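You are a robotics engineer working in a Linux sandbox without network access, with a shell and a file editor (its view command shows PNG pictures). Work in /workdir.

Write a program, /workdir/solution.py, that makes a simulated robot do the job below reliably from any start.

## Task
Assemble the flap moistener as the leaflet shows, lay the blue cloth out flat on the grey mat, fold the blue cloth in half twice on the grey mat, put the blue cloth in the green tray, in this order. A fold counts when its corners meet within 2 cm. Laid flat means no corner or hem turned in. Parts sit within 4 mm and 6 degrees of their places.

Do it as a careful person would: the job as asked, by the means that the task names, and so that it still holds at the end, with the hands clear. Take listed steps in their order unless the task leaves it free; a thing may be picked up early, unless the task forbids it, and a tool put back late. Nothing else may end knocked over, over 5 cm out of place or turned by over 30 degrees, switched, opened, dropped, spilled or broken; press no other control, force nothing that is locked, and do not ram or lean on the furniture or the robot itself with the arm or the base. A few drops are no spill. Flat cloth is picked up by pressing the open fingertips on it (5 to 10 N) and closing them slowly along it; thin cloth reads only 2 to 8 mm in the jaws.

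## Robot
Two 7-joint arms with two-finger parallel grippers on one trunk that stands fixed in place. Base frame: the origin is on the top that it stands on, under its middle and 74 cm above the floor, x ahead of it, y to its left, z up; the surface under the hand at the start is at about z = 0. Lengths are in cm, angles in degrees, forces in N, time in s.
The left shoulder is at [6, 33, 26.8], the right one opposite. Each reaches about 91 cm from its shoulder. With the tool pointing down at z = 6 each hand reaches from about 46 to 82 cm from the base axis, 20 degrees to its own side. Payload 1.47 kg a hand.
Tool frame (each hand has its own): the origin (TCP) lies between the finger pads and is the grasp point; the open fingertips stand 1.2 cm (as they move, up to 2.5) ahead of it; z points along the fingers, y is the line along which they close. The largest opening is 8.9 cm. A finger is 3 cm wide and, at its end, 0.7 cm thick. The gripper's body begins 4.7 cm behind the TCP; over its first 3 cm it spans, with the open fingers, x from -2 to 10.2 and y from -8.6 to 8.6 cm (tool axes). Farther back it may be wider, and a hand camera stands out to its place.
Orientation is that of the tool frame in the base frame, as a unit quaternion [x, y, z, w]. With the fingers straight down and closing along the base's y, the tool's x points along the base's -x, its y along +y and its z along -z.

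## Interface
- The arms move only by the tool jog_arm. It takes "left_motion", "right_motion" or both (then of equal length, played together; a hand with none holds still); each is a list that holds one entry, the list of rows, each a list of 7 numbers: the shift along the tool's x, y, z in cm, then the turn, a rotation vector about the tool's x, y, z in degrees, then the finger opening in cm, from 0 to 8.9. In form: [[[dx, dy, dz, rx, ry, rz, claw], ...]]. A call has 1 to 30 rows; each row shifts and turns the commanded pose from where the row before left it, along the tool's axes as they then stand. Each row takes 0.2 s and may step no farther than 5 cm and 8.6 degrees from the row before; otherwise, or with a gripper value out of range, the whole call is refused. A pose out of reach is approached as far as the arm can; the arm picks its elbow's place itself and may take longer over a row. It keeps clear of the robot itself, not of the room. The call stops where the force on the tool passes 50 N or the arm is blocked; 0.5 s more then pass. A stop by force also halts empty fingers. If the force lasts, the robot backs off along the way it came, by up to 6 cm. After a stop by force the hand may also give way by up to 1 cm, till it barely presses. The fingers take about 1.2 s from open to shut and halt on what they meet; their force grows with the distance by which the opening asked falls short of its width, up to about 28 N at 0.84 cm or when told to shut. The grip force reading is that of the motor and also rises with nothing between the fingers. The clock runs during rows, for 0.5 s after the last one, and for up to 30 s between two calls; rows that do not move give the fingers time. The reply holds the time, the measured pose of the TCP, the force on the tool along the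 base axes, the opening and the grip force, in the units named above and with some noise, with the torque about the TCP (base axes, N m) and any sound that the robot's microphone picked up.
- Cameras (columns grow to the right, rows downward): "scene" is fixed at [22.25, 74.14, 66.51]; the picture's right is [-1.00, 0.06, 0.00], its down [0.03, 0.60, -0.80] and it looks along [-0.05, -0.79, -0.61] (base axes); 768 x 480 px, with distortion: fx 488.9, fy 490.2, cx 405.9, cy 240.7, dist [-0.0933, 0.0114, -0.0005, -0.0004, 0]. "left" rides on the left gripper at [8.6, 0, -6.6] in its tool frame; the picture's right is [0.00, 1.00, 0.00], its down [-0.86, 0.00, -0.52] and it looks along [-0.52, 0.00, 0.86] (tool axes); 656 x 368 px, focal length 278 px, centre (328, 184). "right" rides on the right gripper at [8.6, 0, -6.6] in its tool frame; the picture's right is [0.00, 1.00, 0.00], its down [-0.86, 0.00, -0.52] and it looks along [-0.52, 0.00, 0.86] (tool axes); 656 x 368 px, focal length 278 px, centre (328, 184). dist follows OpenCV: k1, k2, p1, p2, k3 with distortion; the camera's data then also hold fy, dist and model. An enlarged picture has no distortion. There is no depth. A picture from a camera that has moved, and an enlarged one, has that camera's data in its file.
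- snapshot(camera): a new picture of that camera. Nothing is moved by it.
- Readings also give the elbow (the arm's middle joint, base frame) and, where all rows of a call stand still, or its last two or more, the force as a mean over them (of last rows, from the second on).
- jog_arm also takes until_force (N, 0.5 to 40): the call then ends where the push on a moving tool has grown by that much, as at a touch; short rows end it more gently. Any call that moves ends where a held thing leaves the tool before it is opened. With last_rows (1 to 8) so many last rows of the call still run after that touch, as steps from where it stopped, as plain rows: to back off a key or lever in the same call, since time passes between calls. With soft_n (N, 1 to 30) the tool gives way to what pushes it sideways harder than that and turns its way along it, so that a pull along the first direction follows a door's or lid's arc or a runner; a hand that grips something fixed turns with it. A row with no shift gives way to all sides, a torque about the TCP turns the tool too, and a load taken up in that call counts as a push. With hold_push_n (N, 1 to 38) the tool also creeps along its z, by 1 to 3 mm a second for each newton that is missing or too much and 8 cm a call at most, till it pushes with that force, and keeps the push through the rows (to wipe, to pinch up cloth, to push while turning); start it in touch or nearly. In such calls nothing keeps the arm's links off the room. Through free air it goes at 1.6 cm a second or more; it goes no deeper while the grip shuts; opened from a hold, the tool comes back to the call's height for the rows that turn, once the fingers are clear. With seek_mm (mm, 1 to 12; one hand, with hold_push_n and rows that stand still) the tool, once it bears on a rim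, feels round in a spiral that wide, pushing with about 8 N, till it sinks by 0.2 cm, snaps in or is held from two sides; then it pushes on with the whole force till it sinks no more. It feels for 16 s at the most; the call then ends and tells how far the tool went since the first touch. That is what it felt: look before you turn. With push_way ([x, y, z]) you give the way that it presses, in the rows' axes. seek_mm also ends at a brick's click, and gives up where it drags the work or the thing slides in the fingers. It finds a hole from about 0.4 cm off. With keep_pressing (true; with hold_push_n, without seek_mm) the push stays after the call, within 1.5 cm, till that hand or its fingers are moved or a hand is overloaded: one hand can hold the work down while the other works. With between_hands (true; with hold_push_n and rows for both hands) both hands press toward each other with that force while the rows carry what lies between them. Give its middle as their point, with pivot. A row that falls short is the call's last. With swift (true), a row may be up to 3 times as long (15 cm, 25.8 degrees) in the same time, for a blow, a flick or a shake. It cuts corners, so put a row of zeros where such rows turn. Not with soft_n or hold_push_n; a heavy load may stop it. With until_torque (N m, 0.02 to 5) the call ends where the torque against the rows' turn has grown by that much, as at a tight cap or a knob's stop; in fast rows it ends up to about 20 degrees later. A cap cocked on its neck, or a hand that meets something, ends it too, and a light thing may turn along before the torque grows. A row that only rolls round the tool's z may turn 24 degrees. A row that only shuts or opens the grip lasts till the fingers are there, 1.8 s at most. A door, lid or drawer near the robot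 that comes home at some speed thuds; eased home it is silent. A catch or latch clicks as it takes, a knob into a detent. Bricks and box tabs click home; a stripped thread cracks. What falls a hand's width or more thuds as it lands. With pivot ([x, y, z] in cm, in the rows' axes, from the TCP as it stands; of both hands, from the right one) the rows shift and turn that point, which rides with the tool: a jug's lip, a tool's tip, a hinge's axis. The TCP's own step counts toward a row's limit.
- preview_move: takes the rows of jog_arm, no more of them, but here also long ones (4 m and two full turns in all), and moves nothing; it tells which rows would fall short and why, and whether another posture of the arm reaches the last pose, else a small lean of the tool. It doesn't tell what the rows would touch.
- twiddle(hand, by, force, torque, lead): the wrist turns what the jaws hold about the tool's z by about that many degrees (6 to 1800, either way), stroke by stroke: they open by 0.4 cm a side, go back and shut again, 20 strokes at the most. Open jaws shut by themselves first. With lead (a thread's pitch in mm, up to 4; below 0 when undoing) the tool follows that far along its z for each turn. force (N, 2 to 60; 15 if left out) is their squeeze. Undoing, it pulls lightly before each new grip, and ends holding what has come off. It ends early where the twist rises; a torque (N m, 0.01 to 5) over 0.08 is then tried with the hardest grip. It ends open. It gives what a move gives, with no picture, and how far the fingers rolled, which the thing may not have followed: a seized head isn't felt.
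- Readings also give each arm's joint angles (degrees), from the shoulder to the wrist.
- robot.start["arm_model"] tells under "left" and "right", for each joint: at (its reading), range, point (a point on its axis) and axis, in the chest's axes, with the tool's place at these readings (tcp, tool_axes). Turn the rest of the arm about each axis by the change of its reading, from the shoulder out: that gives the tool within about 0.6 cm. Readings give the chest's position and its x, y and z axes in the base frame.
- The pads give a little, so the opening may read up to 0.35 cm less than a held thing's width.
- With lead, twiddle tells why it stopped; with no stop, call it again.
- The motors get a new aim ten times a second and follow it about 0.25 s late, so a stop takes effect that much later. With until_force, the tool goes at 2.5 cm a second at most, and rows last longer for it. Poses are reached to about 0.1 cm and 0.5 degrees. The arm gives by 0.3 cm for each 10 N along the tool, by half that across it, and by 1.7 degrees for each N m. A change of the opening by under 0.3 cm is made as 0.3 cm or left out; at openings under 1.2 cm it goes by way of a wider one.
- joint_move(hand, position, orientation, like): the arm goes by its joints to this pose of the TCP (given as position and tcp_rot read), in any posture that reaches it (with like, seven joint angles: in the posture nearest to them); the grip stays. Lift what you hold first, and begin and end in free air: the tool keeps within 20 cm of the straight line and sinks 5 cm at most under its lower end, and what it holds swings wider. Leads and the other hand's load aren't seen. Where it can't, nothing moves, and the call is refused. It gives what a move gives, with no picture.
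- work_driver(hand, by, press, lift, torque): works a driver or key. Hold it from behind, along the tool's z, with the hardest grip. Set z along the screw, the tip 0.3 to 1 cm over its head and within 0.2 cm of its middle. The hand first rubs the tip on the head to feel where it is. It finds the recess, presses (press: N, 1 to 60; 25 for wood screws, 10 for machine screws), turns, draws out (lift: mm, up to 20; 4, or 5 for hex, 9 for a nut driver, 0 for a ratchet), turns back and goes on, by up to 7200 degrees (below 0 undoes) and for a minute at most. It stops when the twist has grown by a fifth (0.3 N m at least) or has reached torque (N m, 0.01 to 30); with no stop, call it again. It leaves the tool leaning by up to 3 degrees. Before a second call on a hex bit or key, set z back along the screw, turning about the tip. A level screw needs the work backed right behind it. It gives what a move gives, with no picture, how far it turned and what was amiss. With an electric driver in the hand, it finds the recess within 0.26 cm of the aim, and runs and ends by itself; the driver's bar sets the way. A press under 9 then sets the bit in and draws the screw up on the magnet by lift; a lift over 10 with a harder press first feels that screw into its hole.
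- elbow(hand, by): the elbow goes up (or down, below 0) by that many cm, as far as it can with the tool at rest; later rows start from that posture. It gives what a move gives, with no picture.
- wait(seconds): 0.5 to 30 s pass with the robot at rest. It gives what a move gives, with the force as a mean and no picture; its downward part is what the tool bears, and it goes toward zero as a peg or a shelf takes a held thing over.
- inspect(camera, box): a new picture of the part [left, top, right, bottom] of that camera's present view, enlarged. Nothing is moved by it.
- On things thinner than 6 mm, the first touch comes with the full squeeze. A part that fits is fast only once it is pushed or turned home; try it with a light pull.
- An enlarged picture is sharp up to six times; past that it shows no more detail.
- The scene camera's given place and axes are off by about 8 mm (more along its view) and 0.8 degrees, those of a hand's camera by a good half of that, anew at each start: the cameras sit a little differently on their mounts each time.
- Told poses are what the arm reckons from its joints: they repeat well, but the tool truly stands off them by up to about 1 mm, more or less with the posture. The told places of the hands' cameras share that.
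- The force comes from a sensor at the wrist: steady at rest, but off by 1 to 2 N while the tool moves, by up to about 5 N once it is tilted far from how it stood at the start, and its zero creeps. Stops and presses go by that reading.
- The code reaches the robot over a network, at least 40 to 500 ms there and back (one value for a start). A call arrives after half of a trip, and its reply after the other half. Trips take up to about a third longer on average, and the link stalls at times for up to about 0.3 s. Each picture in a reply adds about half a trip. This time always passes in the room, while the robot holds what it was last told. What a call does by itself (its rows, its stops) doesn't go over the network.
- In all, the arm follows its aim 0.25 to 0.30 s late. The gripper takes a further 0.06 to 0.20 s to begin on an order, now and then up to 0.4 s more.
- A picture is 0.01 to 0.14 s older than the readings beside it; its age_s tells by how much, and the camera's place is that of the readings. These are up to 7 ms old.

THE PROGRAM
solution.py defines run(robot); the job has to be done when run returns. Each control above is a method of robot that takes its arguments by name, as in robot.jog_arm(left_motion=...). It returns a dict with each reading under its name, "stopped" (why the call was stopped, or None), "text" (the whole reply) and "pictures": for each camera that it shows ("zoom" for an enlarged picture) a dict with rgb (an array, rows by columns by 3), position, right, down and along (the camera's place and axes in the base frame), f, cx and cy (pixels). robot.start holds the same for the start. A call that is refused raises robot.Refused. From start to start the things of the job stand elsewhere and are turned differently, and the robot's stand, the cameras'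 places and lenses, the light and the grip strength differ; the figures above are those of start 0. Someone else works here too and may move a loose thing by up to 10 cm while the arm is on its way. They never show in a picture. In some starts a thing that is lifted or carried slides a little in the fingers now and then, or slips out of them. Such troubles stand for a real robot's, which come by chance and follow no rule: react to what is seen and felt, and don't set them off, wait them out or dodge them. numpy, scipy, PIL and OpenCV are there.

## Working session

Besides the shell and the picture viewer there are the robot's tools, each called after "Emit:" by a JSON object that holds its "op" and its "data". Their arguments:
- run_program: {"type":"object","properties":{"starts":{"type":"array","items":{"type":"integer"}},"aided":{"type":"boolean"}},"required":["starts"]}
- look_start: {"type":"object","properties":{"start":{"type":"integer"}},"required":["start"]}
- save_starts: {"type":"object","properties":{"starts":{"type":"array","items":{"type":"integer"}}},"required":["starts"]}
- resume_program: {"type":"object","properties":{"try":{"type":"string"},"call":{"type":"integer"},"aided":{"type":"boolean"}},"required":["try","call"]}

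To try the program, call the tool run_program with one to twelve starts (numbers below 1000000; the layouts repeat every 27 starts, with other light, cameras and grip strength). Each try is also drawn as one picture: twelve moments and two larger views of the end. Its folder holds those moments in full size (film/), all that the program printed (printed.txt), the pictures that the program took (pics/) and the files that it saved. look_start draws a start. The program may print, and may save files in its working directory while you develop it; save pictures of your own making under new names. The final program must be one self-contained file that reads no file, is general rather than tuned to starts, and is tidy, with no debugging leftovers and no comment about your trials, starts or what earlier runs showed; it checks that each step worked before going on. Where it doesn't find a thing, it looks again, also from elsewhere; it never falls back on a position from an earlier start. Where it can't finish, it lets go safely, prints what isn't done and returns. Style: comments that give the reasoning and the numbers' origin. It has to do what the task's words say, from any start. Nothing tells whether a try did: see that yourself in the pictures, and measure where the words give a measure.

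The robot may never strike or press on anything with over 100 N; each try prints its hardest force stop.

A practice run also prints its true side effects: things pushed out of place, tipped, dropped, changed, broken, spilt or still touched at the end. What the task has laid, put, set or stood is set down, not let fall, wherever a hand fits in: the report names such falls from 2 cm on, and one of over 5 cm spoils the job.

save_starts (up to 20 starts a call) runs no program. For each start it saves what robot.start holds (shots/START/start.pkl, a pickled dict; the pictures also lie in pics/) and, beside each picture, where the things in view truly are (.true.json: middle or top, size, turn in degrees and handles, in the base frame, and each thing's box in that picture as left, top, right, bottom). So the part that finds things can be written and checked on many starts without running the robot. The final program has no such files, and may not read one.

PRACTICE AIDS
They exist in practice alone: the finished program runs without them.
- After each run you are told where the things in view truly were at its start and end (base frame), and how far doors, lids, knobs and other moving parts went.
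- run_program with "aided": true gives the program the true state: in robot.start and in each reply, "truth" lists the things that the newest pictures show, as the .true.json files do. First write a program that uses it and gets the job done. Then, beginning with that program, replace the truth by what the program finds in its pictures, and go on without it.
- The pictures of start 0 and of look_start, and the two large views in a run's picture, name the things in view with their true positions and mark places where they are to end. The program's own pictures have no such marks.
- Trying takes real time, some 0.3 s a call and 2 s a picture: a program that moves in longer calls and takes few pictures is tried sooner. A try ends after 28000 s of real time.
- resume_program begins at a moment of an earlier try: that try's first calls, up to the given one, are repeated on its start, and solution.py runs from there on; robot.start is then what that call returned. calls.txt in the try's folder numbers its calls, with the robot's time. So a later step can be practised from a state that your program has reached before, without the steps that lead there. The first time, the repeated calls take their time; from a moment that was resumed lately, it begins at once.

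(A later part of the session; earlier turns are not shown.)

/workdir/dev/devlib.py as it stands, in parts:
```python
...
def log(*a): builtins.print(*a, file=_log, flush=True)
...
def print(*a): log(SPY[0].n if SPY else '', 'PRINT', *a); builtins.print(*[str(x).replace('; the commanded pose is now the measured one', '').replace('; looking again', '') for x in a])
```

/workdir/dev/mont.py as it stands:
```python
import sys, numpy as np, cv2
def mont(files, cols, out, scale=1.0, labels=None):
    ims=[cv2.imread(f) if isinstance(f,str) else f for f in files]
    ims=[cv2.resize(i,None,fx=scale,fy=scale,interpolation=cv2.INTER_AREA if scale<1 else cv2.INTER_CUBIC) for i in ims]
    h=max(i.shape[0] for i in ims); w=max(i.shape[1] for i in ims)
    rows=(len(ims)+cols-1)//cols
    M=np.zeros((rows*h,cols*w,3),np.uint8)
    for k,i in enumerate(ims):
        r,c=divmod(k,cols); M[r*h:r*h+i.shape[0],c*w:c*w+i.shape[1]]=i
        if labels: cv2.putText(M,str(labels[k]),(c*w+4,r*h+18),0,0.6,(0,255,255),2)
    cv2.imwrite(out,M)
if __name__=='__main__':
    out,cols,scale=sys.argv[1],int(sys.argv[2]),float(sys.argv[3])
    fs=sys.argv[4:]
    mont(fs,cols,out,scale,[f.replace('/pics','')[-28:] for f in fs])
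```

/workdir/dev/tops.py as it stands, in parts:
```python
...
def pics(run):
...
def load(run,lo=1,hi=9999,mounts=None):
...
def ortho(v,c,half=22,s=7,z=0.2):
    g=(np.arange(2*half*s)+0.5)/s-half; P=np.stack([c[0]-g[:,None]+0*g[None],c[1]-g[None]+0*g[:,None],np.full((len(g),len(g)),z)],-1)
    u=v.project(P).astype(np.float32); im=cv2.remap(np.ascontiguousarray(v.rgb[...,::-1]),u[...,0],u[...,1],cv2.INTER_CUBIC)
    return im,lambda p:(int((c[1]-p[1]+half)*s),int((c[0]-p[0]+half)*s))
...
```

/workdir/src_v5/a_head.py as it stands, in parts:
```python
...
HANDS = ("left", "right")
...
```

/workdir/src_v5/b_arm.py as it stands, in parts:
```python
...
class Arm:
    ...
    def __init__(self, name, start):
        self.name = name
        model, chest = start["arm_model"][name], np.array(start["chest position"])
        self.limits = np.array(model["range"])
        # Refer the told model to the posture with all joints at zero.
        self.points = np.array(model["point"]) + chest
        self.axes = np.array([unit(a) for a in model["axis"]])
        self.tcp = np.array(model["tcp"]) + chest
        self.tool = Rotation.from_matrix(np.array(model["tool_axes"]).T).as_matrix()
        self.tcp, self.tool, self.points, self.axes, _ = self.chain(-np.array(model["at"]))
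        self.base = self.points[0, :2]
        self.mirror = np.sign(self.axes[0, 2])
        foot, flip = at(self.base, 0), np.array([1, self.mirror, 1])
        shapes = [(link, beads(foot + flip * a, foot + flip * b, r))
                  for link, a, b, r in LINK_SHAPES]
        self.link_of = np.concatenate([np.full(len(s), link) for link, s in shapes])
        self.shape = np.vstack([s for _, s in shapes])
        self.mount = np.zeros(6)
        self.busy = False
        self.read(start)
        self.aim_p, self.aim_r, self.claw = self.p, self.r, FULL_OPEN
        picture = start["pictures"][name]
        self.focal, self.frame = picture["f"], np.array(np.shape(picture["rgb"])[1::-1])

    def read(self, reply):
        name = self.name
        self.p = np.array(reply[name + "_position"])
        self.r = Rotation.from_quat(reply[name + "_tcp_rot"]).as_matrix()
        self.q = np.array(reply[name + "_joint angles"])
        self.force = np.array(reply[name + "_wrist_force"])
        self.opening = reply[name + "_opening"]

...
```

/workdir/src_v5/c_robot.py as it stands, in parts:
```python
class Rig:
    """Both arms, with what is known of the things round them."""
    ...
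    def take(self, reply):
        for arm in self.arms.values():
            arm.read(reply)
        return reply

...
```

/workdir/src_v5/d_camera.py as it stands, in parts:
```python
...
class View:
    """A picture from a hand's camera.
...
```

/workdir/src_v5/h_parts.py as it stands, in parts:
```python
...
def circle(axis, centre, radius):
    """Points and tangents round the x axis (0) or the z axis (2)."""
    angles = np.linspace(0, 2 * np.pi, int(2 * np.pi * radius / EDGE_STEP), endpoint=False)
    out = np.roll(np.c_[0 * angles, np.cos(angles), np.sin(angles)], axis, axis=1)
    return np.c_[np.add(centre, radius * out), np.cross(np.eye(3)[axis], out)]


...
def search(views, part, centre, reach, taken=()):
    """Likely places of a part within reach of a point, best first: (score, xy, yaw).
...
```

Emit:
{"op": "run_program", "data": {"starts": [1,2,3,5,6,10,14,25], "aided": true}}

```text
start 1: the program ran to its end; ended at 207 s after 132 calls; force stops 0; side effects: none; picture: runs/056_start1/film.png
truly, at the start (base frame, cm): moistener foot middle [19.8, -6.2, 0.8], turned -89.0 degrees; blue well middle [42.1, -23.9, 2.6], turned -5.0 degrees; felt wick middle [42.5, -6.4, 0.9], turned 162.0 degrees; white roller middle [27.7, -20.9, 2.2], turned -4.0 degrees; steel collar middle [14.1, -21.6, 0.6], turned -102.0 degrees; blue cloth middle [25.2, 21.4, 2.3], its own corners [[20.6, 22.4, 0.1], [25.5, 10.9, 0.2], [22.1, 20.7, 4.4], [19.8, 28.8, 0.1]], 22% lying open; grey mat top [28.3, 19.0, 0.0], turned -90.0 degrees; green tray top [26.7, -42.4, 0.4], turned -93.0 degrees; roller chock middle [27.9, -20.9, 0.6], turned -94.0 degrees; moistener leaflet middle [62.1, -18.4, 13.3], turned -82.0 degrees; green tray middle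 [26.7, -42.4, 1.1], turned -93.0 degrees
truly, at the end (base frame, cm): moistener foot middle [19.8, -6.2, 0.8], turned -89.0 degrees; blue well middle [19.8, -6.3, 3.6], turned -89.0 degrees; felt wick middle [19.9, -6.3, 2.4], turned -168.0 degrees; white roller middle [19.9, -6.4, 5.2], turned -179.0 degrees; steel collar middle [14.1, -21.6, 0.6], turned -102.0 degrees; blue cloth middle [25.2, 21.4, 2.3], its own corners [[20.6, 22.4, 0.1], [25.5, 10.9, 0.2], [22.1, 20.7, 4.4], [19.8, 28.8, 0.1]], 22% lying open; grey mat top [28.3, 19.0, 0.0], turned -90.0 degrees; green tray top [26.7, -42.4, 0.4], turned -93.0 degrees; roller chock middle [27.9, -21.0, 0.6], turned -94.0 degrees; green tray middle [26.7, -42.4, 1.1], turned -93.0 degrees; moistener leaflet middle [62.1, -18.4, 13.3], turned -82.0 degrees
collar: an arm cannot reach its aim
Giving up: an arm cannot reach its aim.
Not done: assemble the flap moistener; lay the cloth flat, fold it and put it in the tray.

start 2: the program ran to its end; ended at 1121 s after 487 calls; force stops 0; side effects: none; picture: runs/056_start2/film.png
truly, at the start (base frame, cm): moistener foot middle [27.2, -5.6, 0.8], turned -102.0 degrees; blue well middle [13.4, -9.4, 2.6], turned -169.0 degrees; felt wick middle [44.9, -14.4, 0.9], turned 135.0 degrees; white roller middle [22.8, -19.8, 2.2], turned 7.0 degrees; steel collar middle [42.2, -2.9, 0.6], turned 50.0 degrees; blue cloth middle [22.9, 27.0, 2.3], its own corners [[18.5, 28.2, 0.1], [20.4, 15.8, 0.2], [19.0, 28.8, 5.5], [19.7, 36.5, 0.1]], 26% lying open; grey mat top [28.3, 24.0, 0.0], turned -90.0 degrees; green tray top [24.9, -39.0, 0.4], turned -96.0 degrees; moistener leaflet middle [62.9, -13.5, 13.3], turned -86.0 degrees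; roller chock middle [23.0, -19.8, 0.6], turned -84.0 degrees; green tray middle [24.9, -39.0, 1.1], turned -96.0 degrees
truly, at the end (base frame, cm): moistener foot middle [27.2, -5.6, 0.8], turned -102.0 degrees; blue well middle [27.3, -5.5, 3.6], turned -102.0 degrees; white roller middle [27.4, -5.4, 5.2], turned 168.0 degrees; steel collar middle [27.3, -5.5, 6.0], turned 78.0 degrees; blue cloth middle [38.4, 30.8, 0.2], its own corners [[24.0, 43.3, 0.1], [50.6, 44.6, 0.1], [53.5, 17.7, 0.2], [27.6, 18.8, 0.1]], 96% lying open; grey mat top [28.3, 24.0, 0.0], turned -90.0 degrees; green tray top [24.9, -39.0, 0.4], turned -96.0 degrees; folded yellow t-shirt middle [30.6, 58.8, 3.0], turned -89.0 degrees; yellow t-shirt middle [28.8, 59.4, 5.2], its own corners (two of the hem, then the upper outer ends) [[38.5, 62.5, 4.9], [38.2, 56.0, 5.5], [31.6, 53.8, 5.0], [31.0, 65.0, 5.0]], the middle of its top edge [38.7, 59.5, 4.7], 28% lying open; folded yellow t-shirt middle [30.1, 59.2, 1.0], turned -91.0 degrees; roller chock middle [23.0, -19.8, 0.6], turned -84.0 degrees
cloth: an arm cannot reach its aim
Giving up: the cloth is not folded in the tray.
Not done: lay the cloth flat, fold it and put it in the tray.

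start 3: the program ran to its end; ended at 1021 s after 452 calls; force stops 0; side effects: none; picture: runs/056_start3/film.png
truly, at the start (base frame, cm): moistener foot middle [19.2, -39.1, 0.8], turned 60.0 degrees; blue well middle [33.7, -48.3, 2.6], turned -84.0 degrees; felt wick middle [53.1, -32.0, 0.9], turned -149.0 degrees; white roller middle [38.5, -33.4, 2.2], turned 46.0 degrees; steel collar middle [44.3, -18.9, 0.6], turned -71.0 degrees; blue cloth middle [13.6, -7.1, 2.3], its own corners [[9.0, -9.0, 0.3], [19.6, -15.6, 0.2], [11.3, -12.6, 4.6], [5.7, -2.5, 0.1]], 22% lying open; green tray top [53.7, -55.8, 0.4], turned -43.0 degrees; moistener leaflet middle [61.0, -8.6, 13.3], turned -52.0 degrees; roller chock middle [38.7, -33.3, 0.6], turned -44.0 degrees
truly, at the end (base frame, cm): moistener foot middle [24.5, -41.5, 0.8], turned 46.0 degrees; blue well middle [24.5, -41.5, 3.6], turned 46.0 degrees; white roller middle [24.5, -41.6, 5.2], turned 136.0 degrees; steel collar middle [24.5, -41.4, 6.0], turned 46.0 degrees; blue cloth middle [23.5, 5.6, 0.9], its own corners [[18.6, -8.7, 0.1], [29.1, 8.3, 0.1], [26.8, 7.9, 1.2], [24.6, -5.4, 1.2]], 33% lying open; grey mat top [13.6, -9.0, 0.0], turned -45.0 degrees; green tray top [53.7, -55.8, 0.4], turned -43.0 degrees; moistener leaflet middle [61.0, -8.6, 13.3], turned -52.0 degrees; folded yellow t-shirt middle [-9.3, 17.2, 3.0], turned -44.0 degrees; yellow t-shirt middle [-11.0, 16.4, 5.2], its own corners (two of the hem, then the upper outer ends) [[-6.4, 25.5, 4.9], [-2.1, 20.6, 5.5], [-5.2, 14.4, 5.0], [-13.5, 21.9, 5.0]], the middle of its top edge [-4.1, 23.5, 4.7], 28% lying open; folded yellow t-shirt middle [-10.0, 17.2, 1.0], turned -46.0 degrees; roller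 chock middle [38.7, -33.3, 0.6], turned -44.0 degrees
Giving up: the cloth is not folded in the tray.
Not done: lay the cloth flat, fold it and put it in the tray.

start 5: the program ran to its end; ended at 90 s after 45 calls; force stops 0; side effects: moistener well is still touched; picture: runs/056_start5/film.png
truly, at the start (base frame, cm): moistener foot middle [26.2, -7.3, 0.8], turned -179.0 degrees; blue well middle [2.9, -14.0, 2.6], turned 49.0 degrees; felt wick middle [38.6, -19.2, 0.9], turned -36.0 degrees; white roller middle [18.2, -21.0, 2.2], turned 0.0 degrees; steel collar middle [40.1, -7.5, 0.6], turned -83.0 degrees; blue cloth middle [28.6, 22.8, 2.3], its own corners [[25.7, 25.3, 0.1], [28.1, 12.7, 0.9], [26.0, 23.3, 5.3], [24.8, 31.8, 0.1]], 22% lying open; grey mat top [28.3, 19.0, 0.0], turned -90.0 degrees; green tray top [28.0, -43.8, 0.4], turned -89.0 degrees; moistener leaflet middle [58.1, -16.3, 13.3], turned -89.0 degrees; roller chock middle [18.3, -21.0, 0.6], turned -91.0 degrees; green tray middle [28.0, -43.8, 1.1], turned -89.0 degrees
truly, at the end (base frame, cm): moistener foot middle [26.2, -7.3, 0.8], turned -179.0 degrees; blue well middle [27.1, 6.9, 16.9], turned 1.0 degrees; felt wick middle [38.6, -19.2, 0.9], turned -36.0 degrees; white roller middle [18.2, -21.0, 2.2], turned 0.0 degrees; steel collar middle [40.1, -7.5, 0.6], turned -83.0 degrees; blue cloth middle [28.6, 22.8, 2.3], its own corners [[25.7, 25.3, 0.1], [28.1, 12.7, 0.9], [26.0, 23.3, 5.3], [24.8, 31.8, 0.1]], 22% lying open; grey mat top [28.3, 19.0, 0.0], turned -90.0 degrees; green tray top [28.0, -43.8, 0.4], turned -89.0 degrees; roller chock middle [18.3, -21.0, 0.6], turned -91.0 degrees; moistener leaflet middle [58.1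, -16.3, 13.3], turned -89.0 degrees
well: no hand gets a view of [26. -7.  1.]
Giving up: an arm cannot reach its aim.
Not done: assemble the flap moistener; lay the cloth flat, fold it and put it in the tray.

start 6: the program ran to its end; ended at 250 s after 149 calls; force stops 0; side effects: blotting cloth is still touched; picture: runs/056_start6/film.png
truly, at the start (base frame, cm): moistener foot middle [46.1, 12.2, 0.8], turned 31.0 degrees; blue well middle [48.9, 32.4, 2.6], turned 53.0 degrees; felt wick middle [60.2, 22.5, 0.9], turned -66.0 degrees; white roller middle [39.4, 44.5, 2.2], turned 143.0 degrees; steel collar middle [36.3, 24.8, 0.6], turned -70.0 degrees; blue cloth middle [20.0, 0.9, 2.6], its own corners [[21.3, -3.1, 1.6], [29.0, 7.0, 0.2], [24.6, -2.3, 3.0], [14.4, -7.9, 0.1]], 21% lying open; grey mat top [16.0, 6.6, 0.0], turned 45.0 degrees; green tray top [58.7, 52.0, 0.4], turned 39.0 degrees; moistener leaflet middle [26.9, 58.4, 13.3], turned 39.0 degrees; roller chock middle [39.3, 44.6, 0.6], turned 52.0 degrees; green tray middle [58.7, 52.0, 1.1], turned 39.0 degrees
truly, at the end (base frame, cm): moistener foot middle [46.1, 12.2, 0.8], turned 31.0 degrees; blue well middle [46.1, 12.2, 3.6], turned -149.0 degrees; white roller middle [46.1, 12.1, 5.2], turned 121.0 degrees; steel collar middle [46.1, 12.2, 6.0], turned 31.0 degrees; blue cloth middle [35.9, 5.9, 21.4], its own corners [[40.2, 3.4, 10.6], [36.4, 23.6, 24.8], [34.3, 7.9, 8.3], [36.6, -8.4, 23.9]], 21% lying open; green tray top [58.7, 52.0, 0.4], turned 39.0 degrees; roller chock middle [39.3, 44.7, 0.6], turned 52.0 degrees; moistener leaflet middle [26.9, 58.4, 13.3], turned 39.0 degrees
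well: the jaws did not shut on the well
EXC TypeError('can only concatenate list (not "NoneType") to list')

start 10: the program ran to its end; ended at 950 s after 442 calls; force stops 1, the hardest at 50 N; side effects: blotting cloth is still touched; picture: runs/056_start10/film.png
truly, at the start (base frame, cm): moistener foot middle [25.0, -9.8, 0.8], turned -98.0 degrees; felt wick middle [13.7, -7.3, 0.9], turned 178.0 degrees; white roller middle [35.8, -23.5, 2.2], turned -15.0 degrees; steel collar middle [37.3, -5.6, 0.6], turned 117.0 degrees; blue cloth middle [34.1, 21.0, 2.4], its own corners [[30.1, 22.6, 0.9], [30.6, 11.4, 0.2], [27.6, 20.2, 3.1], [32.0, 29.0, 0.1]], 20% lying open; grey mat top [28.3, 19.0, 0.0], turned -90.0 degrees; roller chock middle [35.9, -23.5, 0.6], turned -105.0 degrees; moistener leaflet middle [66.6, -17.5, 13.3], turned -91.0 degrees; green tray middle [27.9, -43.5, 1.1], turned -96.0 degrees; light switch rocker middle [77.4, -56.0, 45.3], turned to 7.0 degrees (shut -7.0, open 7.0)
truly, at the end (base frame, cm): moistener foot middle [25.0, -9.8, 0.8], turned -98.0 degrees; blue well middle [24.9, -9.8, 3.6], turned 82.0 degrees; white roller middle [24.9, -9.8, 5.2], turned -9.0 degrees; steel collar middle [24.9, -9.8, 6.0], turned 82.0 degrees; blue cloth middle [38.0, 18.5, 11.6], its own corners [[32.1, 20.4, 0.1], [39.2, 38.1, 12.5], [35.1, 17.6, 9.9], [35.9, 2.3, 15.4]], 30% lying open; grey mat top [28.3, 19.0, 0.0], turned -90.0 degrees; green tray top [27.9, -43.5, 0.4], turned -96.0 degrees; yellow t-shirt middle [28.8, 54.4, 5.2], its own corners (two of the hem, then the upper outer ends) [[38.5, 57.5, 4.9], [38.2, 51.0, 5.5], [31.6, 48.9, 5.0], [30.9, 60.0, 5.0]], the middle of its top edge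 [38.7, 54.5, 4.7], 28% lying open; folded yellow t-shirt middle [30.6, 53.8, 3.0], turned -89.0 degrees; folded yellow t-shirt middle [30.1, 54.2, 1.0], turned -91.0 degrees; roller chock middle [35.9, -23.5, 0.6], turned -105.0 degrees; moistener leaflet middle [66.6, -17.5, 13.3], turned -91.0 degrees
truly, parts that move: light switch rocker turns from -7 (shut) to 7 (open) degrees: 7 at the start, 7 to 7 on the way, 7 at the end
cloth: stopped in row 21 (left hand): the held thing left the tool
cloth: the cloth does not come taut
Giving up: the cloth is not folded in the tray.
Not done: lay the cloth flat, fold it and put it in the tray.

start 14: the program ran to its end; ended at 932 s after 427 calls; force stops 0; side effects: none; picture: runs/056_start14/film.png
truly, at the start (base frame, cm): moistener foot middle [21.6, -11.6, 0.8], turned 76.0 degrees; blue well middle [9.7, -15.9, 2.6], turned -48.0 degrees; felt wick middle [47.6, -2.2, 0.9], turned 162.0 degrees; white roller middle [35.9, -23.3, 2.2], turned 13.0 degrees; steel collar middle [34.4, -10.2, 0.6], turned -97.0 degrees; blue cloth middle [31.3, 22.1, 2.2], its own corners [[26.9, 23.0, 0.2], [28.1, 11.1, 0.2], [27.2, 22.6, 4.8], [26.1, 30.6, 0.1]], 26% lying open; grey mat top [28.3, 19.0, 0.0], turned -90.0 degrees; green tray top [27.9, -44.0, 0.4], turned -93.0 degrees; moistener leaflet middle [63.8, -21.9, 13.3], turned -92.0 degrees; roller chock middle [36.0, -23.2, 0.6], turned -78.0 degrees; green tray middle [27.9, -44.0, 1.1], turned -93.0 degrees; light switch rocker middle [77.3, -56.0, 45.3], turned to 7.0 degrees (shut -7.0, open 7.0)
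truly, at the end (base frame, cm): moistener foot middle [21.6, -11.6, 0.8], turned 76.0 degrees; blue well middle [21.6, -11.7, 3.6], turned -104.0 degrees; white roller middle [21.6, -11.8, 5.2], turned -14.0 degrees; steel collar middle [21.6, -11.7, 6.0], turned -105.0 degrees; blue cloth middle [41.1, 20.8, 0.2], its own corners [[26.2, 8.1, 0.2], [29.3, 35.8, 1.4], [56.1, 33.3, 0.1], [53.2, 6.8, 0.1]], 96% lying open; grey mat top [28.3, 19.0, 0.0], turned -90.0 degrees; green tray top [27.9, -44.0, 0.4], turned -93.0 degrees; yellow t-shirt middle [28.8, 54.4, 5.2], its own corners (two of the hem, then the upper outer ends) [[38.5, 57.5, 4.9], [38.2, 51.0, 5.5], [31.6, 48.8, 5.0], [31.0, 60.0, 5.0]], the middle of its top edge [38.7, 54.5, 4.7], 28% lying open; folded yellow t-shirt middle [30.6, 53.8, 3.0], turned -89.0 degrees; folded yellow t-shirt middle [30.1, 54.2, 1.0], turned -91.0 degrees
truly, parts that move: light switch rocker turns from -7 (shut) to 7 (open) degrees: 7 at the start, 7 to 7 on the way, 7 at the end
cloth: an arm cannot reach its aim
Giving up: the cloth is not folded in the tray.
Not done: lay the cloth flat, fold it and put it in the tray.

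start 25: the program ran to its end; ended at 1066 s after 490 calls; force stops 0; side effects: none; picture: runs/056_start25/film.png
truly, at the start (base frame, cm): moistener foot middle [23.8, -44.1, 0.8], turned 54.0 degrees; blue well middle [31.5, -54.8, 2.6], turned -67.0 degrees; felt wick middle [45.6, -31.4, 0.9], turned -71.0 degrees; white roller middle [37.6, -43.3, 2.2], turned 44.0 degrees; steel collar middle [38.4, -23.3, 0.6], turned 145.0 degrees; blue cloth middle [13.2, -4.5, 2.5], its own corners [[8.8, -6.1, 1.1], [19.1, -13.9, 0.2], [9.7, -8.0, 5.4], [5.7, 4.1, 0.1]], 23% lying open; grey mat top [13.6, -9.0, 0.0], turned -45.0 degrees; green tray top [58.4, -51.5, 0.4], turned -40.0 degrees; moistener leaflet middle [63.9, -9.8, 13.3], turned -47.0 degrees
truly, at the end (base frame, cm): moistener foot middle [23.8, -44.1, 0.8], turned 54.0 degrees; blue well middle [23.9, -44.1, 3.6], turned 54.0 degrees; white roller middle [23.8, -44.1, 5.2], turned -36.0 degrees; steel collar middle [23.9, -44.1, 6.0], turned -126.0 degrees; blue cloth middle [26.7, -19.9, 0.2], its own corners [[6.8, -19.6, 0.8], [26.3, -38.5, 0.5], [46.6, -20.7, 0.1], [27.1, -0.8, 0.9]], 97% lying open; grey mat top [13.6, -9.0, 0.0], turned -45.0 degrees; green tray top [58.4, -51.5, 0.4], turned -40.0 degrees
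cloth: an arm cannot reach its aim
cloth: the cloth is not to be seen
cloth: the cloth is not to be seen
cloth: the cloth is not to be seen
cloth: the cloth is not to be seen
cloth: the cloth is not to be seen
Giving up: the cloth is not folded in the tray.
Not done: lay the cloth flat, fold it and put it in the tray.
```

```bash
cd /workdir; cat > dev/cl.sh <<'EOF'
#!/bin/bash
# cloth part of a log, compact
for r in "$@"; do echo "== $r"; sed -n '/CLOTH BEGINS/,$p' /workdir/runs/$r/log.txt | grep -v " release \|look truth\| pinched .* +0.0 .*o 0.\(1[5-9]\|[2-9]\)" | sed 's/  */ /g; s/ hems \[.*//; s/\(\.[0-9]\)[0-9]\([] ]\)/\1\2/g' | cut -c1-130; done
EOF
chmod +x dev/cl.sh; dev/cl.sh 056_start2 056_start3
```

```text
== 056_start2
126 CLOTH BEGINS 208.4
139 PRINT cloth: an arm cannot reach its aim; looking again
194 stroke [25.7 11.1] 6.5 True 
196 plan_next -1.5 
204 bring [38.0 27.3] -> [30.3 25.9] 
207 plan_next 0.0 
220 fold toward -180 lean [array([-19., 19.]), array([23., 23.])] 
 ## folds 1 carried 0 ways [-180] misfit 0.9 D 2.2 (xy 2.2) 1.1 (xy 0.5)
223 plan_next -1.5 
230 bring [22.6 26.3] -> [30.3 21.9] 
 ## folds 1 carried 0 ways [180] misfit 0.6 D 2.3 (xy 2.2) 1.1 (xy 0.6)
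232 plan_next 1.0 
247 fold toward -92 lean [array([32., 17.]), array([ 24., -23.])] 
 ## folds 2 carried 0 ways [180, -92] misfit 1.8 D 15.7 xy 15.7
257 stroke [22.0 5.8] 6.5 True 
 ## folds 2 carried 0 ways [-178, -89] misfit 2.1 D 16.2 xy 16.1
423 stroke [23.1 43.8 ] 6.5 False 
429 stroke [24.7 15.3 ] 7.2 True 
435 stroke [50.7 44.8] 6.5 True 
439 stroke [23.0 43.8] 6.5 False 
445 stroke [24.7 15.4] 7.1 True 
451 stroke [51.0 45.2] 6.6 True 
454 stroke [22.9 43.8] 6.5 False 
460 stroke [24.9 15.6] 6.9 True 
466 stroke [51.2 45.2] 6.8 True 
469 stroke [23.0 44.2] 6.5 False 
475 stroke [25.2 15.7] 7.1 True 
481 stroke [51.3 45.4] 6.7 True 
481 PRINT Giving up: the cloth is not folded in the tray.
487 PRINT Not done: lay the cloth flat, fold it and put it in the tray.
== 056_start3
127 CLOTH BEGINS 195.7
452 PRINT Giving up: the cloth is not folded in the tray.
452 PRINT Not done: lay the cloth flat, fold it and put it in the tray.
```

```bash
cd /workdir; sed -n '/CLOTH BEGINS/,$p' runs/056_start3/log.txt | head -8 | cut -c1-200; cat > dev/cl.py <<'EOF'
import sys,re
for r in sys.argv[1:]:
    print('==',r); on=False
    for l in open(f'/workdir/runs/{r}/log.txt'):
        on|='CLOTH BEGINS' in l
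        if not on or ' release ' in l: continue
        l=re.sub(r' +',' ',l.rstrip())
        if 'look truth' in l: tr=l.split(']] ')[1].split()[0]; continue
        m=re.search(r' pinched (\w)\w+ \+(\S+) .* o (\S+) f',l)
        if m:
            if float(m[3])<0.15 or m[2]!='0.0': print(' pinch',m[1],m[2],m[3])
            continue
        l=re.sub(r' hems \[.*','',l); l=re.sub(r'(\.\d)\d+',r'\1',l) if 'look area' not in l else l[:l.index(' long')]+re.sub(r'(\.\d)\d+',r'\1',l[l.index(' long'):])+' T'+tr
        if 'look area' in l and float(l.split()[3])<0.85 and abs(float(l.split()[3])-0.5)>0.04 and abs(float(l.split()[3])-0.26)>0.025: l=l[:l.index(' sides')]
        print(l.replace('look area ','A').replace('[ ','[').replace(' ]',']')[:140])
EOF
python3 dev/cl.py 056_start3 056_start14
```

```text
127 CLOTH BEGINS 195.7
452 PRINT Giving up: the cloth is not folded in the tray.
452 PRINT Not done: lay the cloth flat, fold it and put it in the tray.
== 056_start3
127 CLOTH BEGINS 195.7
452 PRINT Giving up: the cloth is not folded in the tray.
452 PRINT Not done: lay the cloth flat, fold it and put it in the tray.
== 056_start14
106 CLOTH BEGINS 157.3
182 stroke [26.2 36.2] 6.5 True
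189 stroke [54.2 7.8] 7.1 True
195 stroke [53.8 35.8] 6.5 True
198 plan_next 0.2
205 bring [39.9 21.7] -> [30.2 12.9]
215 stroke [44.8 -1.1] 6.5 True
225 stroke [45.0 -1.4] 6.5 True
228 plan_next -0.1
242 fold toward 90 lean [array([-27., -0.]), array([3., -3.])]
 ## folds 1 carried 0 ways [90] misfit 0.6 D 1.8 (xy 1.7) 1.7 (xy 1.0)
246 plan_next -0.2
253 bring [30.6 20.6] -> [30.2 14.9]
 ## folds 1 carried 0 ways [135] misfit 0.9 D 1.7 (xy 1.7) 1.7 (xy 1.0)
256 plan_next 1.1
268 fold toward -136 lean [array([12., -13.]), array([18., 17.])]
 ## folds 2 carried 0 ways [134, -136] misfit 0.5 D 2.1 xy 2.0
279 stroke [14.6 10.5] 6.5 True
 ## folds 2 carried 0 ways [133, -137] misfit 0.5 D 1.7 xy 1.6
283 plan_next 1.6
294 carry
 ## folds 2 carried 1 ways [-3, 87] misfit 9.0 D 19.7 xy 19.7
302 PRINT cloth: an arm cannot reach its aim; looking again
370 stroke [25.3 36.4] 7.6 True
376 stroke [26.3 7.3] 6.5 True
383 stroke [54.1 8.4] 6.5 True
394 stroke [21.6 11.1] 6.5 True
401 stroke [50.0 10.7] 7.3 True
401 stroke [21.8 39.8] 6.5 False
409 stroke [50.0 10.7] 6.6 True
409 stroke [22.3 39.8] 6.5 False
417 stroke [54.3 6.1] 6.5 True
424 stroke [27.4 36.6] 6.5 True
424 PRINT Giving up: the cloth is not folded in the tray.
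427 PRINT Not done: lay the cloth flat, fold it and put it in the tray.
```

```bash
cd /workdir; cat dev/raw.py dev/outs.py; ls runs/056_start3 runs/056_start3/film | head -40 | tr '\n' ' '; for s in 1 5 6; do echo "== $s"; tail -12 runs/056_start$s/log.txt | cut -c1-220; done
```

```text
from tops import *
# raw.py cols scale run n,n,.. : pictures as taken, contrast raised, with true corners
run='/workdir/runs/'+[d for d in sorted(os.listdir('/workdir/runs')) if d.startswith(sys.argv[3])][-1]; ns=sys.argv[4].split(',') if len(sys.argv)>4 else None
rb=type('R',(),{})(); rb.start=pickle.load(open('/workdir/shots/1/start.pkl','rb')); rig=Rig(rb); M=pickle.load(open(run+'/mounts.pkl','rb')); ims=[];lab=[]; K=None
for d in pics(run):
    for t in d['truth'] or []:
        if t['name']=='blue cloth': K=t['own_corners']
    h=d['tag']
    if h in HANDS and (ns is None or str(d['n']) in ns):
        rig.take(d['read']); rig.arms[h].mount[:]=M[h]; v=View(d['pic'],rig.arms[h],[]); im=np.ascontiguousarray(v.rgb[...,::-1])
        g=im[navy(v)>0.8].astype(float); im=np.clip((im-g.mean(0))*2+140,0,255).astype(np.uint8)
        for i,k in enumerate(K or []): u=v.project(np.array(k)).astype(int).tolist(); cv2.circle(im,u,3,(0,0,255),1); cv2.putText(im,str(i),(u[0]+5,u[1]),0,0.4,(0,255,255),1)
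        ims.append(im); lab.append(str(d['n']))
mont(ims,int(sys.argv[1]),'/workdir/view/a.png',float(sys.argv[2]),lab)
from tops import *
# outs.py cols scale run:n,n | run (all) : ortho views of the cloth looks, with outline and true corners
ims=[];lab=[]
for a in sys.argv[3:]:
    run,_,ns=a.partition(':'); run='/workdir/runs/'+[d for d in sorted(os.listdir('/workdir/runs')) if d.endswith(run) or d==run][-1]; O={}
    f=open(run+'/outs.pkl','rb')
    while True:
        try: o=pickle.load(f); O[o['n']]=o
        except EOFError: break
    rig,vs,_=load(run,1,9999,pickle.load(open(run+'/mounts.pkl','rb'))) if 0 else (None,None,None)
    rb=type('R',(),{})(); rb.start=pickle.load(open('/workdir/shots/1/start.pkl','rb')); rig=Rig(rb); M=pickle.load(open(run+'/mounts.pkl','rb'))
    for d in pics(run):
        if d['n'] in O and (not ns or str(d['n']) in ns.split(',')):
            o=O[d['n']]; h=d['tag']; rig.take(d['read']); rig.arms[h].mount[:]=M[h]; v=View(d['pic'],rig.arms[h],[])
            H=float(os.environ.get('H',20)); im,P=ortho(v,(o['loop'].min(0)+o['loop'].max(0))/2,int(H),int(160/H)); im=(255*(im/255.)**0.7).astype(np.uint8)
            for c,ang in o['corners']: cv2.circle(im,P(c),2,(0,255,0),-1)
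            for i,k in enumerate((o['truth'] or {}).get('own_corners',[])): cv2.circle(im,P(k),5,(0,0,255),1); cv2.putText(im,str(i),(P(k)[0]+6,P(k)[1]),0,0.4,(0,255,255),1)
            ims.append(im); lab.append('%s:%d'%(run.split('start')[1],d['n']))
mont(ims,int(sys.argv[1]),'/workdir/view/a.png',float(sys.argv[2]),lab)
runs/056_start3: calls.txt film film.png fits.pkl log.txt mat.pkl mounts.pkl pics pics.pkl printed.txt room.pkl solution.py spy.txt  runs/056_start3/film: 00_0s.png 01_60s.png 02_86s.png 03_132s.png 04_183s.png 05_256s.png 06_318s.png 07_454s.png 08_629s.png 09_823s.png 10_917s.png 11_1021s.png == 1
104 in_place wick True [-0.06 -0.17  0.28] 
106 adopt roller 0.90 [ 27.73 -20.87   0.4 ] yaw 85.8 tilt 0.3 moved [-0.07  0.33  0.1 ] 
111 take roller left pitch 0 open 3.75 
113 adopt roller 0.90 [27.93 -6.29  1.41] yaw 90.6 tilt 0.9 moved [ 0.03 -0.03 -0.13] 
115 adopt roller 0.86 [19.93 -4.73  8.61] yaw 90.7 tilt 0.7 moved [-0.01 -0.    0.08] 
116 adopt well 0.93 [19.82 -6.25  1.21] yaw 91.1 tilt 0.1 moved [-0.02  0.03  0.21] 
125 insert roller True 
126 adopt roller 0.96 [19.88 -6.42  3.54] yaw 91.0 tilt 0.8 moved [ 0.05 -0.15 -0.02] 
126 in_place roller True [-0.18 -0.05 -0.02] 
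128 PRINT collar: an arm cannot reach its aim; looking again
129 PRINT Giving up: an arm cannot reach its aim.
132 PRINT Not done: assemble the flap moistener; lay the cloth flat, fold it and put it in the tray.
== 5
24 adopt foot 0.79 [26.24 -7.32  0.16] yaw 0.8 tilt 0.9 moved [-0.06  0.07  0.16] 
24 make_room  
28 adopt well 0.96 [  2.99 -14.08   0.12] yaw 48.4 tilt 0.3 moved [ 0.09 -0.07  0.12] 
33 take well left pitch -12 open 5.6 
37 adopt well 0.74 [ 26.35 -17.39   1.06] yaw 0.9 tilt 0.4 moved [0.03 0.   0.27] 
37 adopt well 0.69 [ 24.39 -17.43  -0.6 ] yaw 0.5 tilt 28.9 moved [ 1.12 -0.01  0.85] 
39 adopt well 0.68 [28.51 -7.33  3.73] yaw 1.1 tilt 28.9 moved [-0.62 -0.03  0.47] 
39 adopt well 0.81 [27.59 -7.34  2.7 ] yaw 1.2 tilt 56.4 moved [-0.22 -0.02  1.1 ] 
40 adopt foot 0.08 [26.24 -7.32  0.  ] yaw 0.8 tilt 0.0 moved [0. 0. 0.] 
40 PRINT well: no hand gets a view of [26. -7.  1.]; looking again
42 PRINT Giving up: an arm cannot reach its aim.
45 PRINT Not done: assemble the flap moistener; lay the cloth flat, fold it and put it in the tray.
== 6
    ~~~~~~~~~~~~~^^^^^^^^^
  File "solution.py", line 2492, in open_out
    if any(self.spread(outline, *pair) for pair in pairs):
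       ~~~^^^^^^^^^^^^^^^^^^^^^^^^^^^^^^^^^^^^^^^^^^^^^^^
  File "solution.py", line 2492, in <genexpr>
    if any(self.spread(outline, *pair) for pair in pairs):
           ~~~~~~~~~~~^^^^^^^^^^^^^^^^
  File "solution.py", line 2387, in spread
    poses = way_up + self.planner.plan(self.laying(*how, span))[1]
            ~~~~~~~^~~~~~~~~~~~~~~~~~~~~~~~~~~~~~~~~~~~~~~~~~~~~~~
TypeError: can only concatenate list (not "NoneType") to list
```

```bash
cd /workdir; grep -h -A0 "out of reach\|fell short\|short" runs/056_start*/spy.txt | wc -l; for s in 1 2 5 14 25; do echo "== $s"; grep -B1 "out of reach" runs/056_start$s/spy.txt | cut -c1-420 | head -8; done
```

```text
96
== 1
127 286 192.8 jog_arm {} R11 p[44.53, -22.54, 36.07] f[0.7, -0.1, -0.1] o8.88 q[-13, -16, 24, 110, 6, 84, -6]
128 293 199.7 jog_arm {} L28 p[15.04, -21.55, 8.98] f[0.3, 0.1, -0.3] o7.29 q[85, 21, -5, 115, 8, 35, 152] left hand out of reach, approached as far as the arm can: row 28 (row 28: the arm would meet the other arm; short by 1.0 cm and 0.0 degrees)
129 294 200.5 jog_arm {} L3 p[15.07, -21.6, 9.31] f[0.0, 0.2, -0.2] o7.32 q[85, 21, -5, 115, 8, 35, 151] left hand out of reach, approached as far as the arm can: row 1 (row 1: the arm would meet the other arm; short by 1.0 cm and 0.0 degrees)
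== 2
138 353 252.1 jog_arm {'hold_push_n': 7} R11 p[20.74, 18.79, 2.65] f[0.4, -1.3, 7.0] o0.27 q[57, 31, 17, 112, -14, 38, -89]
139 359 253.7 jog_arm {} R30 p[20.72, 18.66, 14.27] f[0.7, 0.3, -0.3] o0.27 q[54, 19, 22, 108, -8, 54, -93] right hand out of reach, approached as far as the arm can: row 4 (row 4: the arm would meet the other arm; short by 1.7 cm and 0.0 degrees)
== 5
41 156 81.2 jog_arm {} L6 p[30.84, 4.77, 11.59] f[0.4, 0.1, -2.3] o5.6 q[59, -7, -10, 145, -2, 42, -128]
42 160 83.6 jog_arm {} L9 p[23.35, 4.53, 8.85] f[0.2, 0.1, -2.3] o5.6 q[56, 1, 35, 157, -76, 64, -24] left hand out of reach, approached as far as the arm can: row 9 (row 9: the arm would meet the robot's body; short by 1.0 cm and 8.0 degrees)
== 14
301 1172  snapshot {'camera': 'left'}
302 1177 650.1 jog_arm {'hold_push_n': 7} L11 p[22.57, -39.41, 3.38] f[-1.1, 0.2, 6.3] o2.44 q[72, 79, 9, 23, 0, 73, 113] left hand out of reach, approached as far as the arm can: row 3 (row 3: the arm is stretched; short by 0.1 cm and 0.0 degrees)
--
312 1199  snapshot {'camera': 'left'}
313 1206 672.1 jog_arm {'hold_push_n': 7} L11 p[23.06, -39.85, 3.3] f[-0.8, 0.8, 7.1] o0.99 q[72, 78, 7, 25, 1, 70, 120] left hand out of reach, approached as far as the arm can: row 9 (row 9: the arm is stretched; short by 0.2 cm and 0.0 degrees)
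== 25
404 1565  snapshot {'camera': 'left'}
405 1570 953.4 jog_arm {} R28 p[32.28, -65.04, 46.28] f[-0.8, 0.1, -0.7] o8.89 q[-104, -10, 46, 85, 8, 102, -7] right hand out of reach, approached as far as the arm can: row 18 (row 18: the arm would meet the other arm; short by 1.7 cm and 2.0 degrees)
406 1571 954.6 jog_arm {} R14 p[32.8, -64.7, 46.44] f[-0.2, -0.6, 0.0] o8.89 q[-104, -10, 46, 84, 8, 102, -6] right hand out of reach, approached as far as the arm can: row 1 (row 1: the arm would meet the other arm; short by 2.5 cm and 2.0 degrees)
407 1572 955.9 jog_arm {} R14 p[32.79, -64.7, 46.43] f[-0.1, -0.4, -0.1] o8.89 q[-104, -10, 46, 84, 8, 102, -6] right hand out of reach, approached as far as the arm can: row 1 (row 1: the arm would meet the other arm; short by 3.1 cm and 3.0 degrees)
408 1575 958.5 jog_arm {} R14 p[46.93, -48.58, 46.37] f[-0.8, -0.8, 0.0] o8.89 q[-92, -2, 71, 78, -2, 103, 9] right hand out of reach, approached as far as the arm can: row 7 (row 7: the arm would meet the other arm; short by 0.5 cm and 1.0 degrees)
409 1588 967.4 jog_arm {} R8 p[46.95, -48.43, 46.23] f[-0.4, -0.4, -0.1] o8.89 q[-92, -3, 71, 78, -2, 103, 8] right hand out of reach, approached as far as the arm can: row 1 (row 1: the arm would meet the other arm; short by 3.4 cm and 5.0 degrees)
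410 1589 968.8 jog_arm {} R9 p[46.95, -48.43, 46.22] f[-0.3, -0.7, -0.2] o8.89 q[-92, -3, 71, 78, -2, 103, 8] right hand out of reach, approached as far as the arm can: row 1 (row 1: the arm would meet the other arm; short by 2.1 cm and 4.0 degrees)
411 1590 970.0 jog_arm {} R9 p[46.95, -48.43, 46.22] f[-0.3, -0.6, -0.3] o8.89 q[-92, -3, 71, 78, -2, 103, 8] right hand out of reach, approached as far as the arm can: row 1 (row 1: the arm would meet the other arm; short by 2.1 cm and 4.0 degrees)
```

View /workdir/runs/056_start3/film.png

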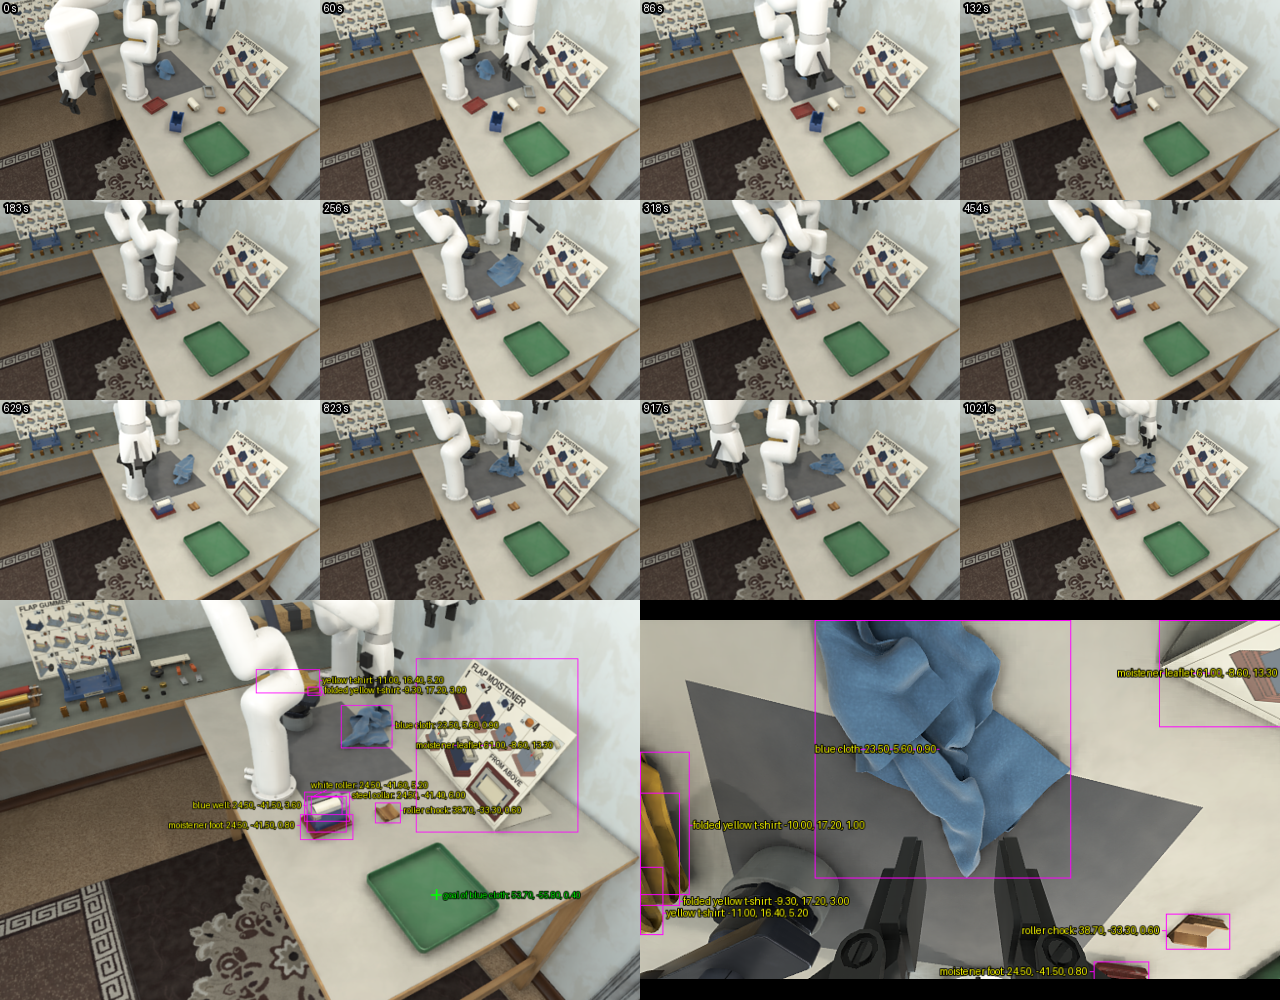

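```bash
cd /workdir/dev; cat > seq.py <<'EOF'
from tops import *
# seq.py cols scale run [first last] : ortho views of the high looks at the cloth, with true corners
run='/workdir/runs/'+sys.argv[3]; n0=[int(l.split()[0]) for l in open(run+'/log.txt') if 'CLOTH BEGINS' in l]; lo=int(sys.argv[4]) if len(sys.argv)>4 else (n0+[0])[0]; hi=int(sys.argv[5]) if len(sys.argv)>5 else 9999
rb=type('R',(),{})(); rb.start=pickle.load(open('/workdir/shots/1/start.pkl','rb')); rig=Rig(rb); M=pickle.load(open(run+'/mounts.pkl','rb')); ims=[];lab=[]; T=None
H=float(os.environ.get('H',24))
for d in pics(run):
    for t in d['truth'] or []:
        if t['name']=='blue cloth': T=t
    h=d['tag']
    if h in HANDS and lo<=d['n']<=hi and d['pic']['position'][2]>25 and T:
        rig.take(d['read']); rig.arms[h].mount[:]=M[h]; v=View(d['pic'],rig.arms[h],[]); c=np.array(T['centre'][:2])
        im,P=ortho(v,c,int(H),int(120/H)); im=(255*(im/255.)**0.7).astype(np.uint8)
        for i,k in enumerate(T['own_corners']): cv2.circle(im,P(k),4,(0,0,255),1); cv2.putText(im,str(i),(P(k)[0]+5,P(k)[1]),0,0.4,(0,255,255),1)
        ims.append(im); lab.append('%d %d,%d'%(d['n'],*c))
mont(ims,int(sys.argv[1]),'/workdir/view/a.png',float(sys.argv[2]),lab)
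EOF
python3 seq.py 7 0.8 056_start3
```

```text
(no output)
```

View /workdir/view/a.png

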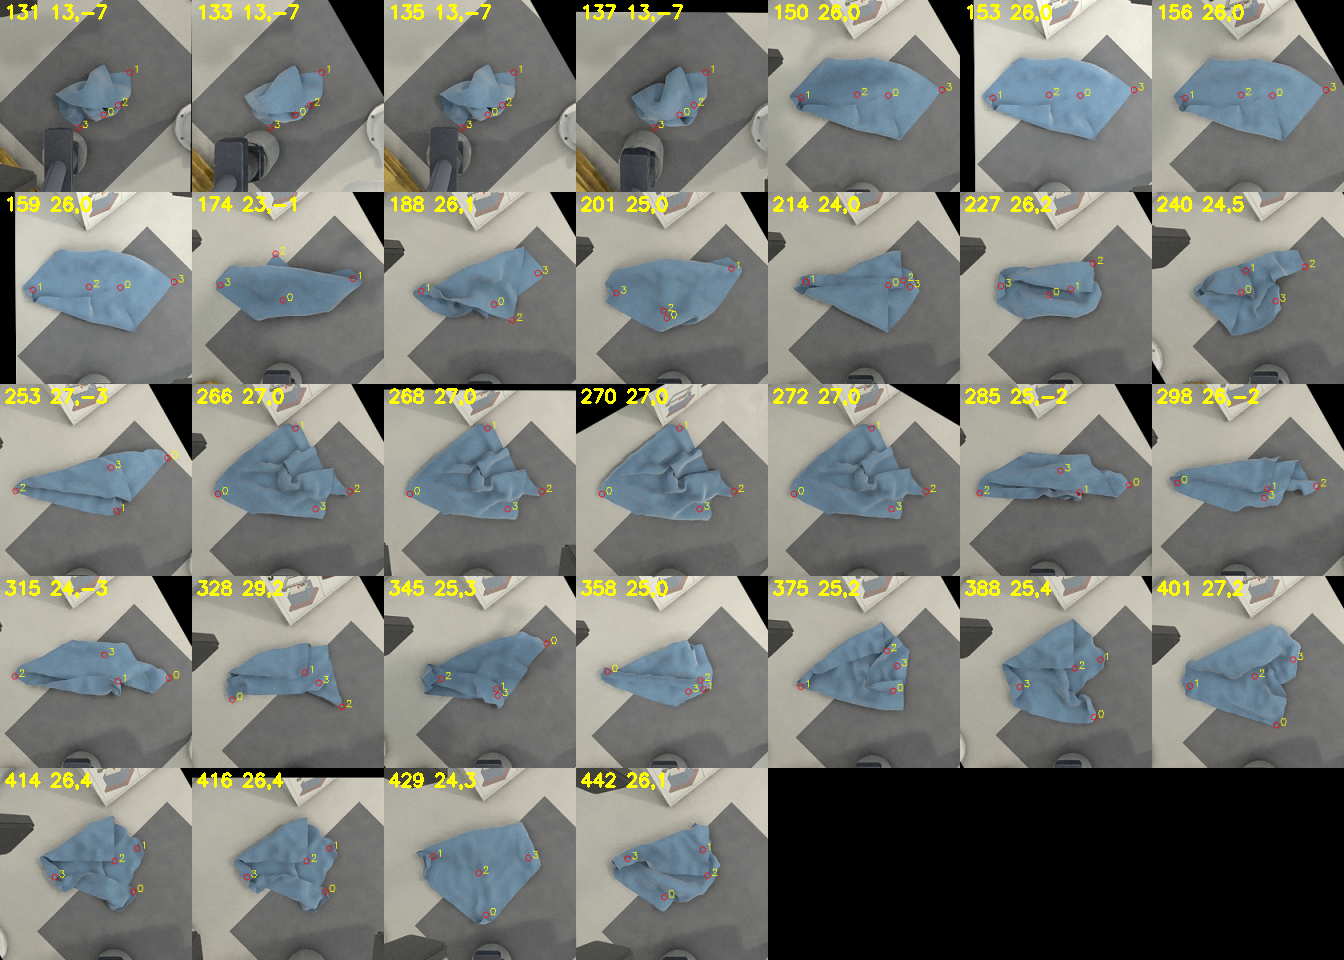

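```bash
cd /workdir/dev; python3 - <<'EOF'
s=open('seq.py').read()
s=s.replace("        rig.take(d['read'])","        if lab and K==T['own_corners']: continue\n        K=T['own_corners']; rig.take(d['read'])")
open('seq.py','w').write(s)
EOF
python3 seq.py 11 0.55 056_start10; cp ../view/a.png /tmp/1.png; python3 seq.py 11 0.55 056_start25; cp ../view/a.png /tmp/2.png; python3 seq.py 11 0.55 056_start2; cp ../view/a.png /tmp/3.png;  python3 seq.py 11 0.55 056_start14; python3 -c "
import cv2,numpy as np
cv2.imwrite('/workdir/view/a.png',np.vstack([np.pad(cv2.imread(f),((0,8),(0,0),(0,0)),constant_values=255) for f in ('/tmp/1.png','/tmp/2.png','/tmp/3.png','/workdir/view/a.png')]))"
```

```text
(no output)
```

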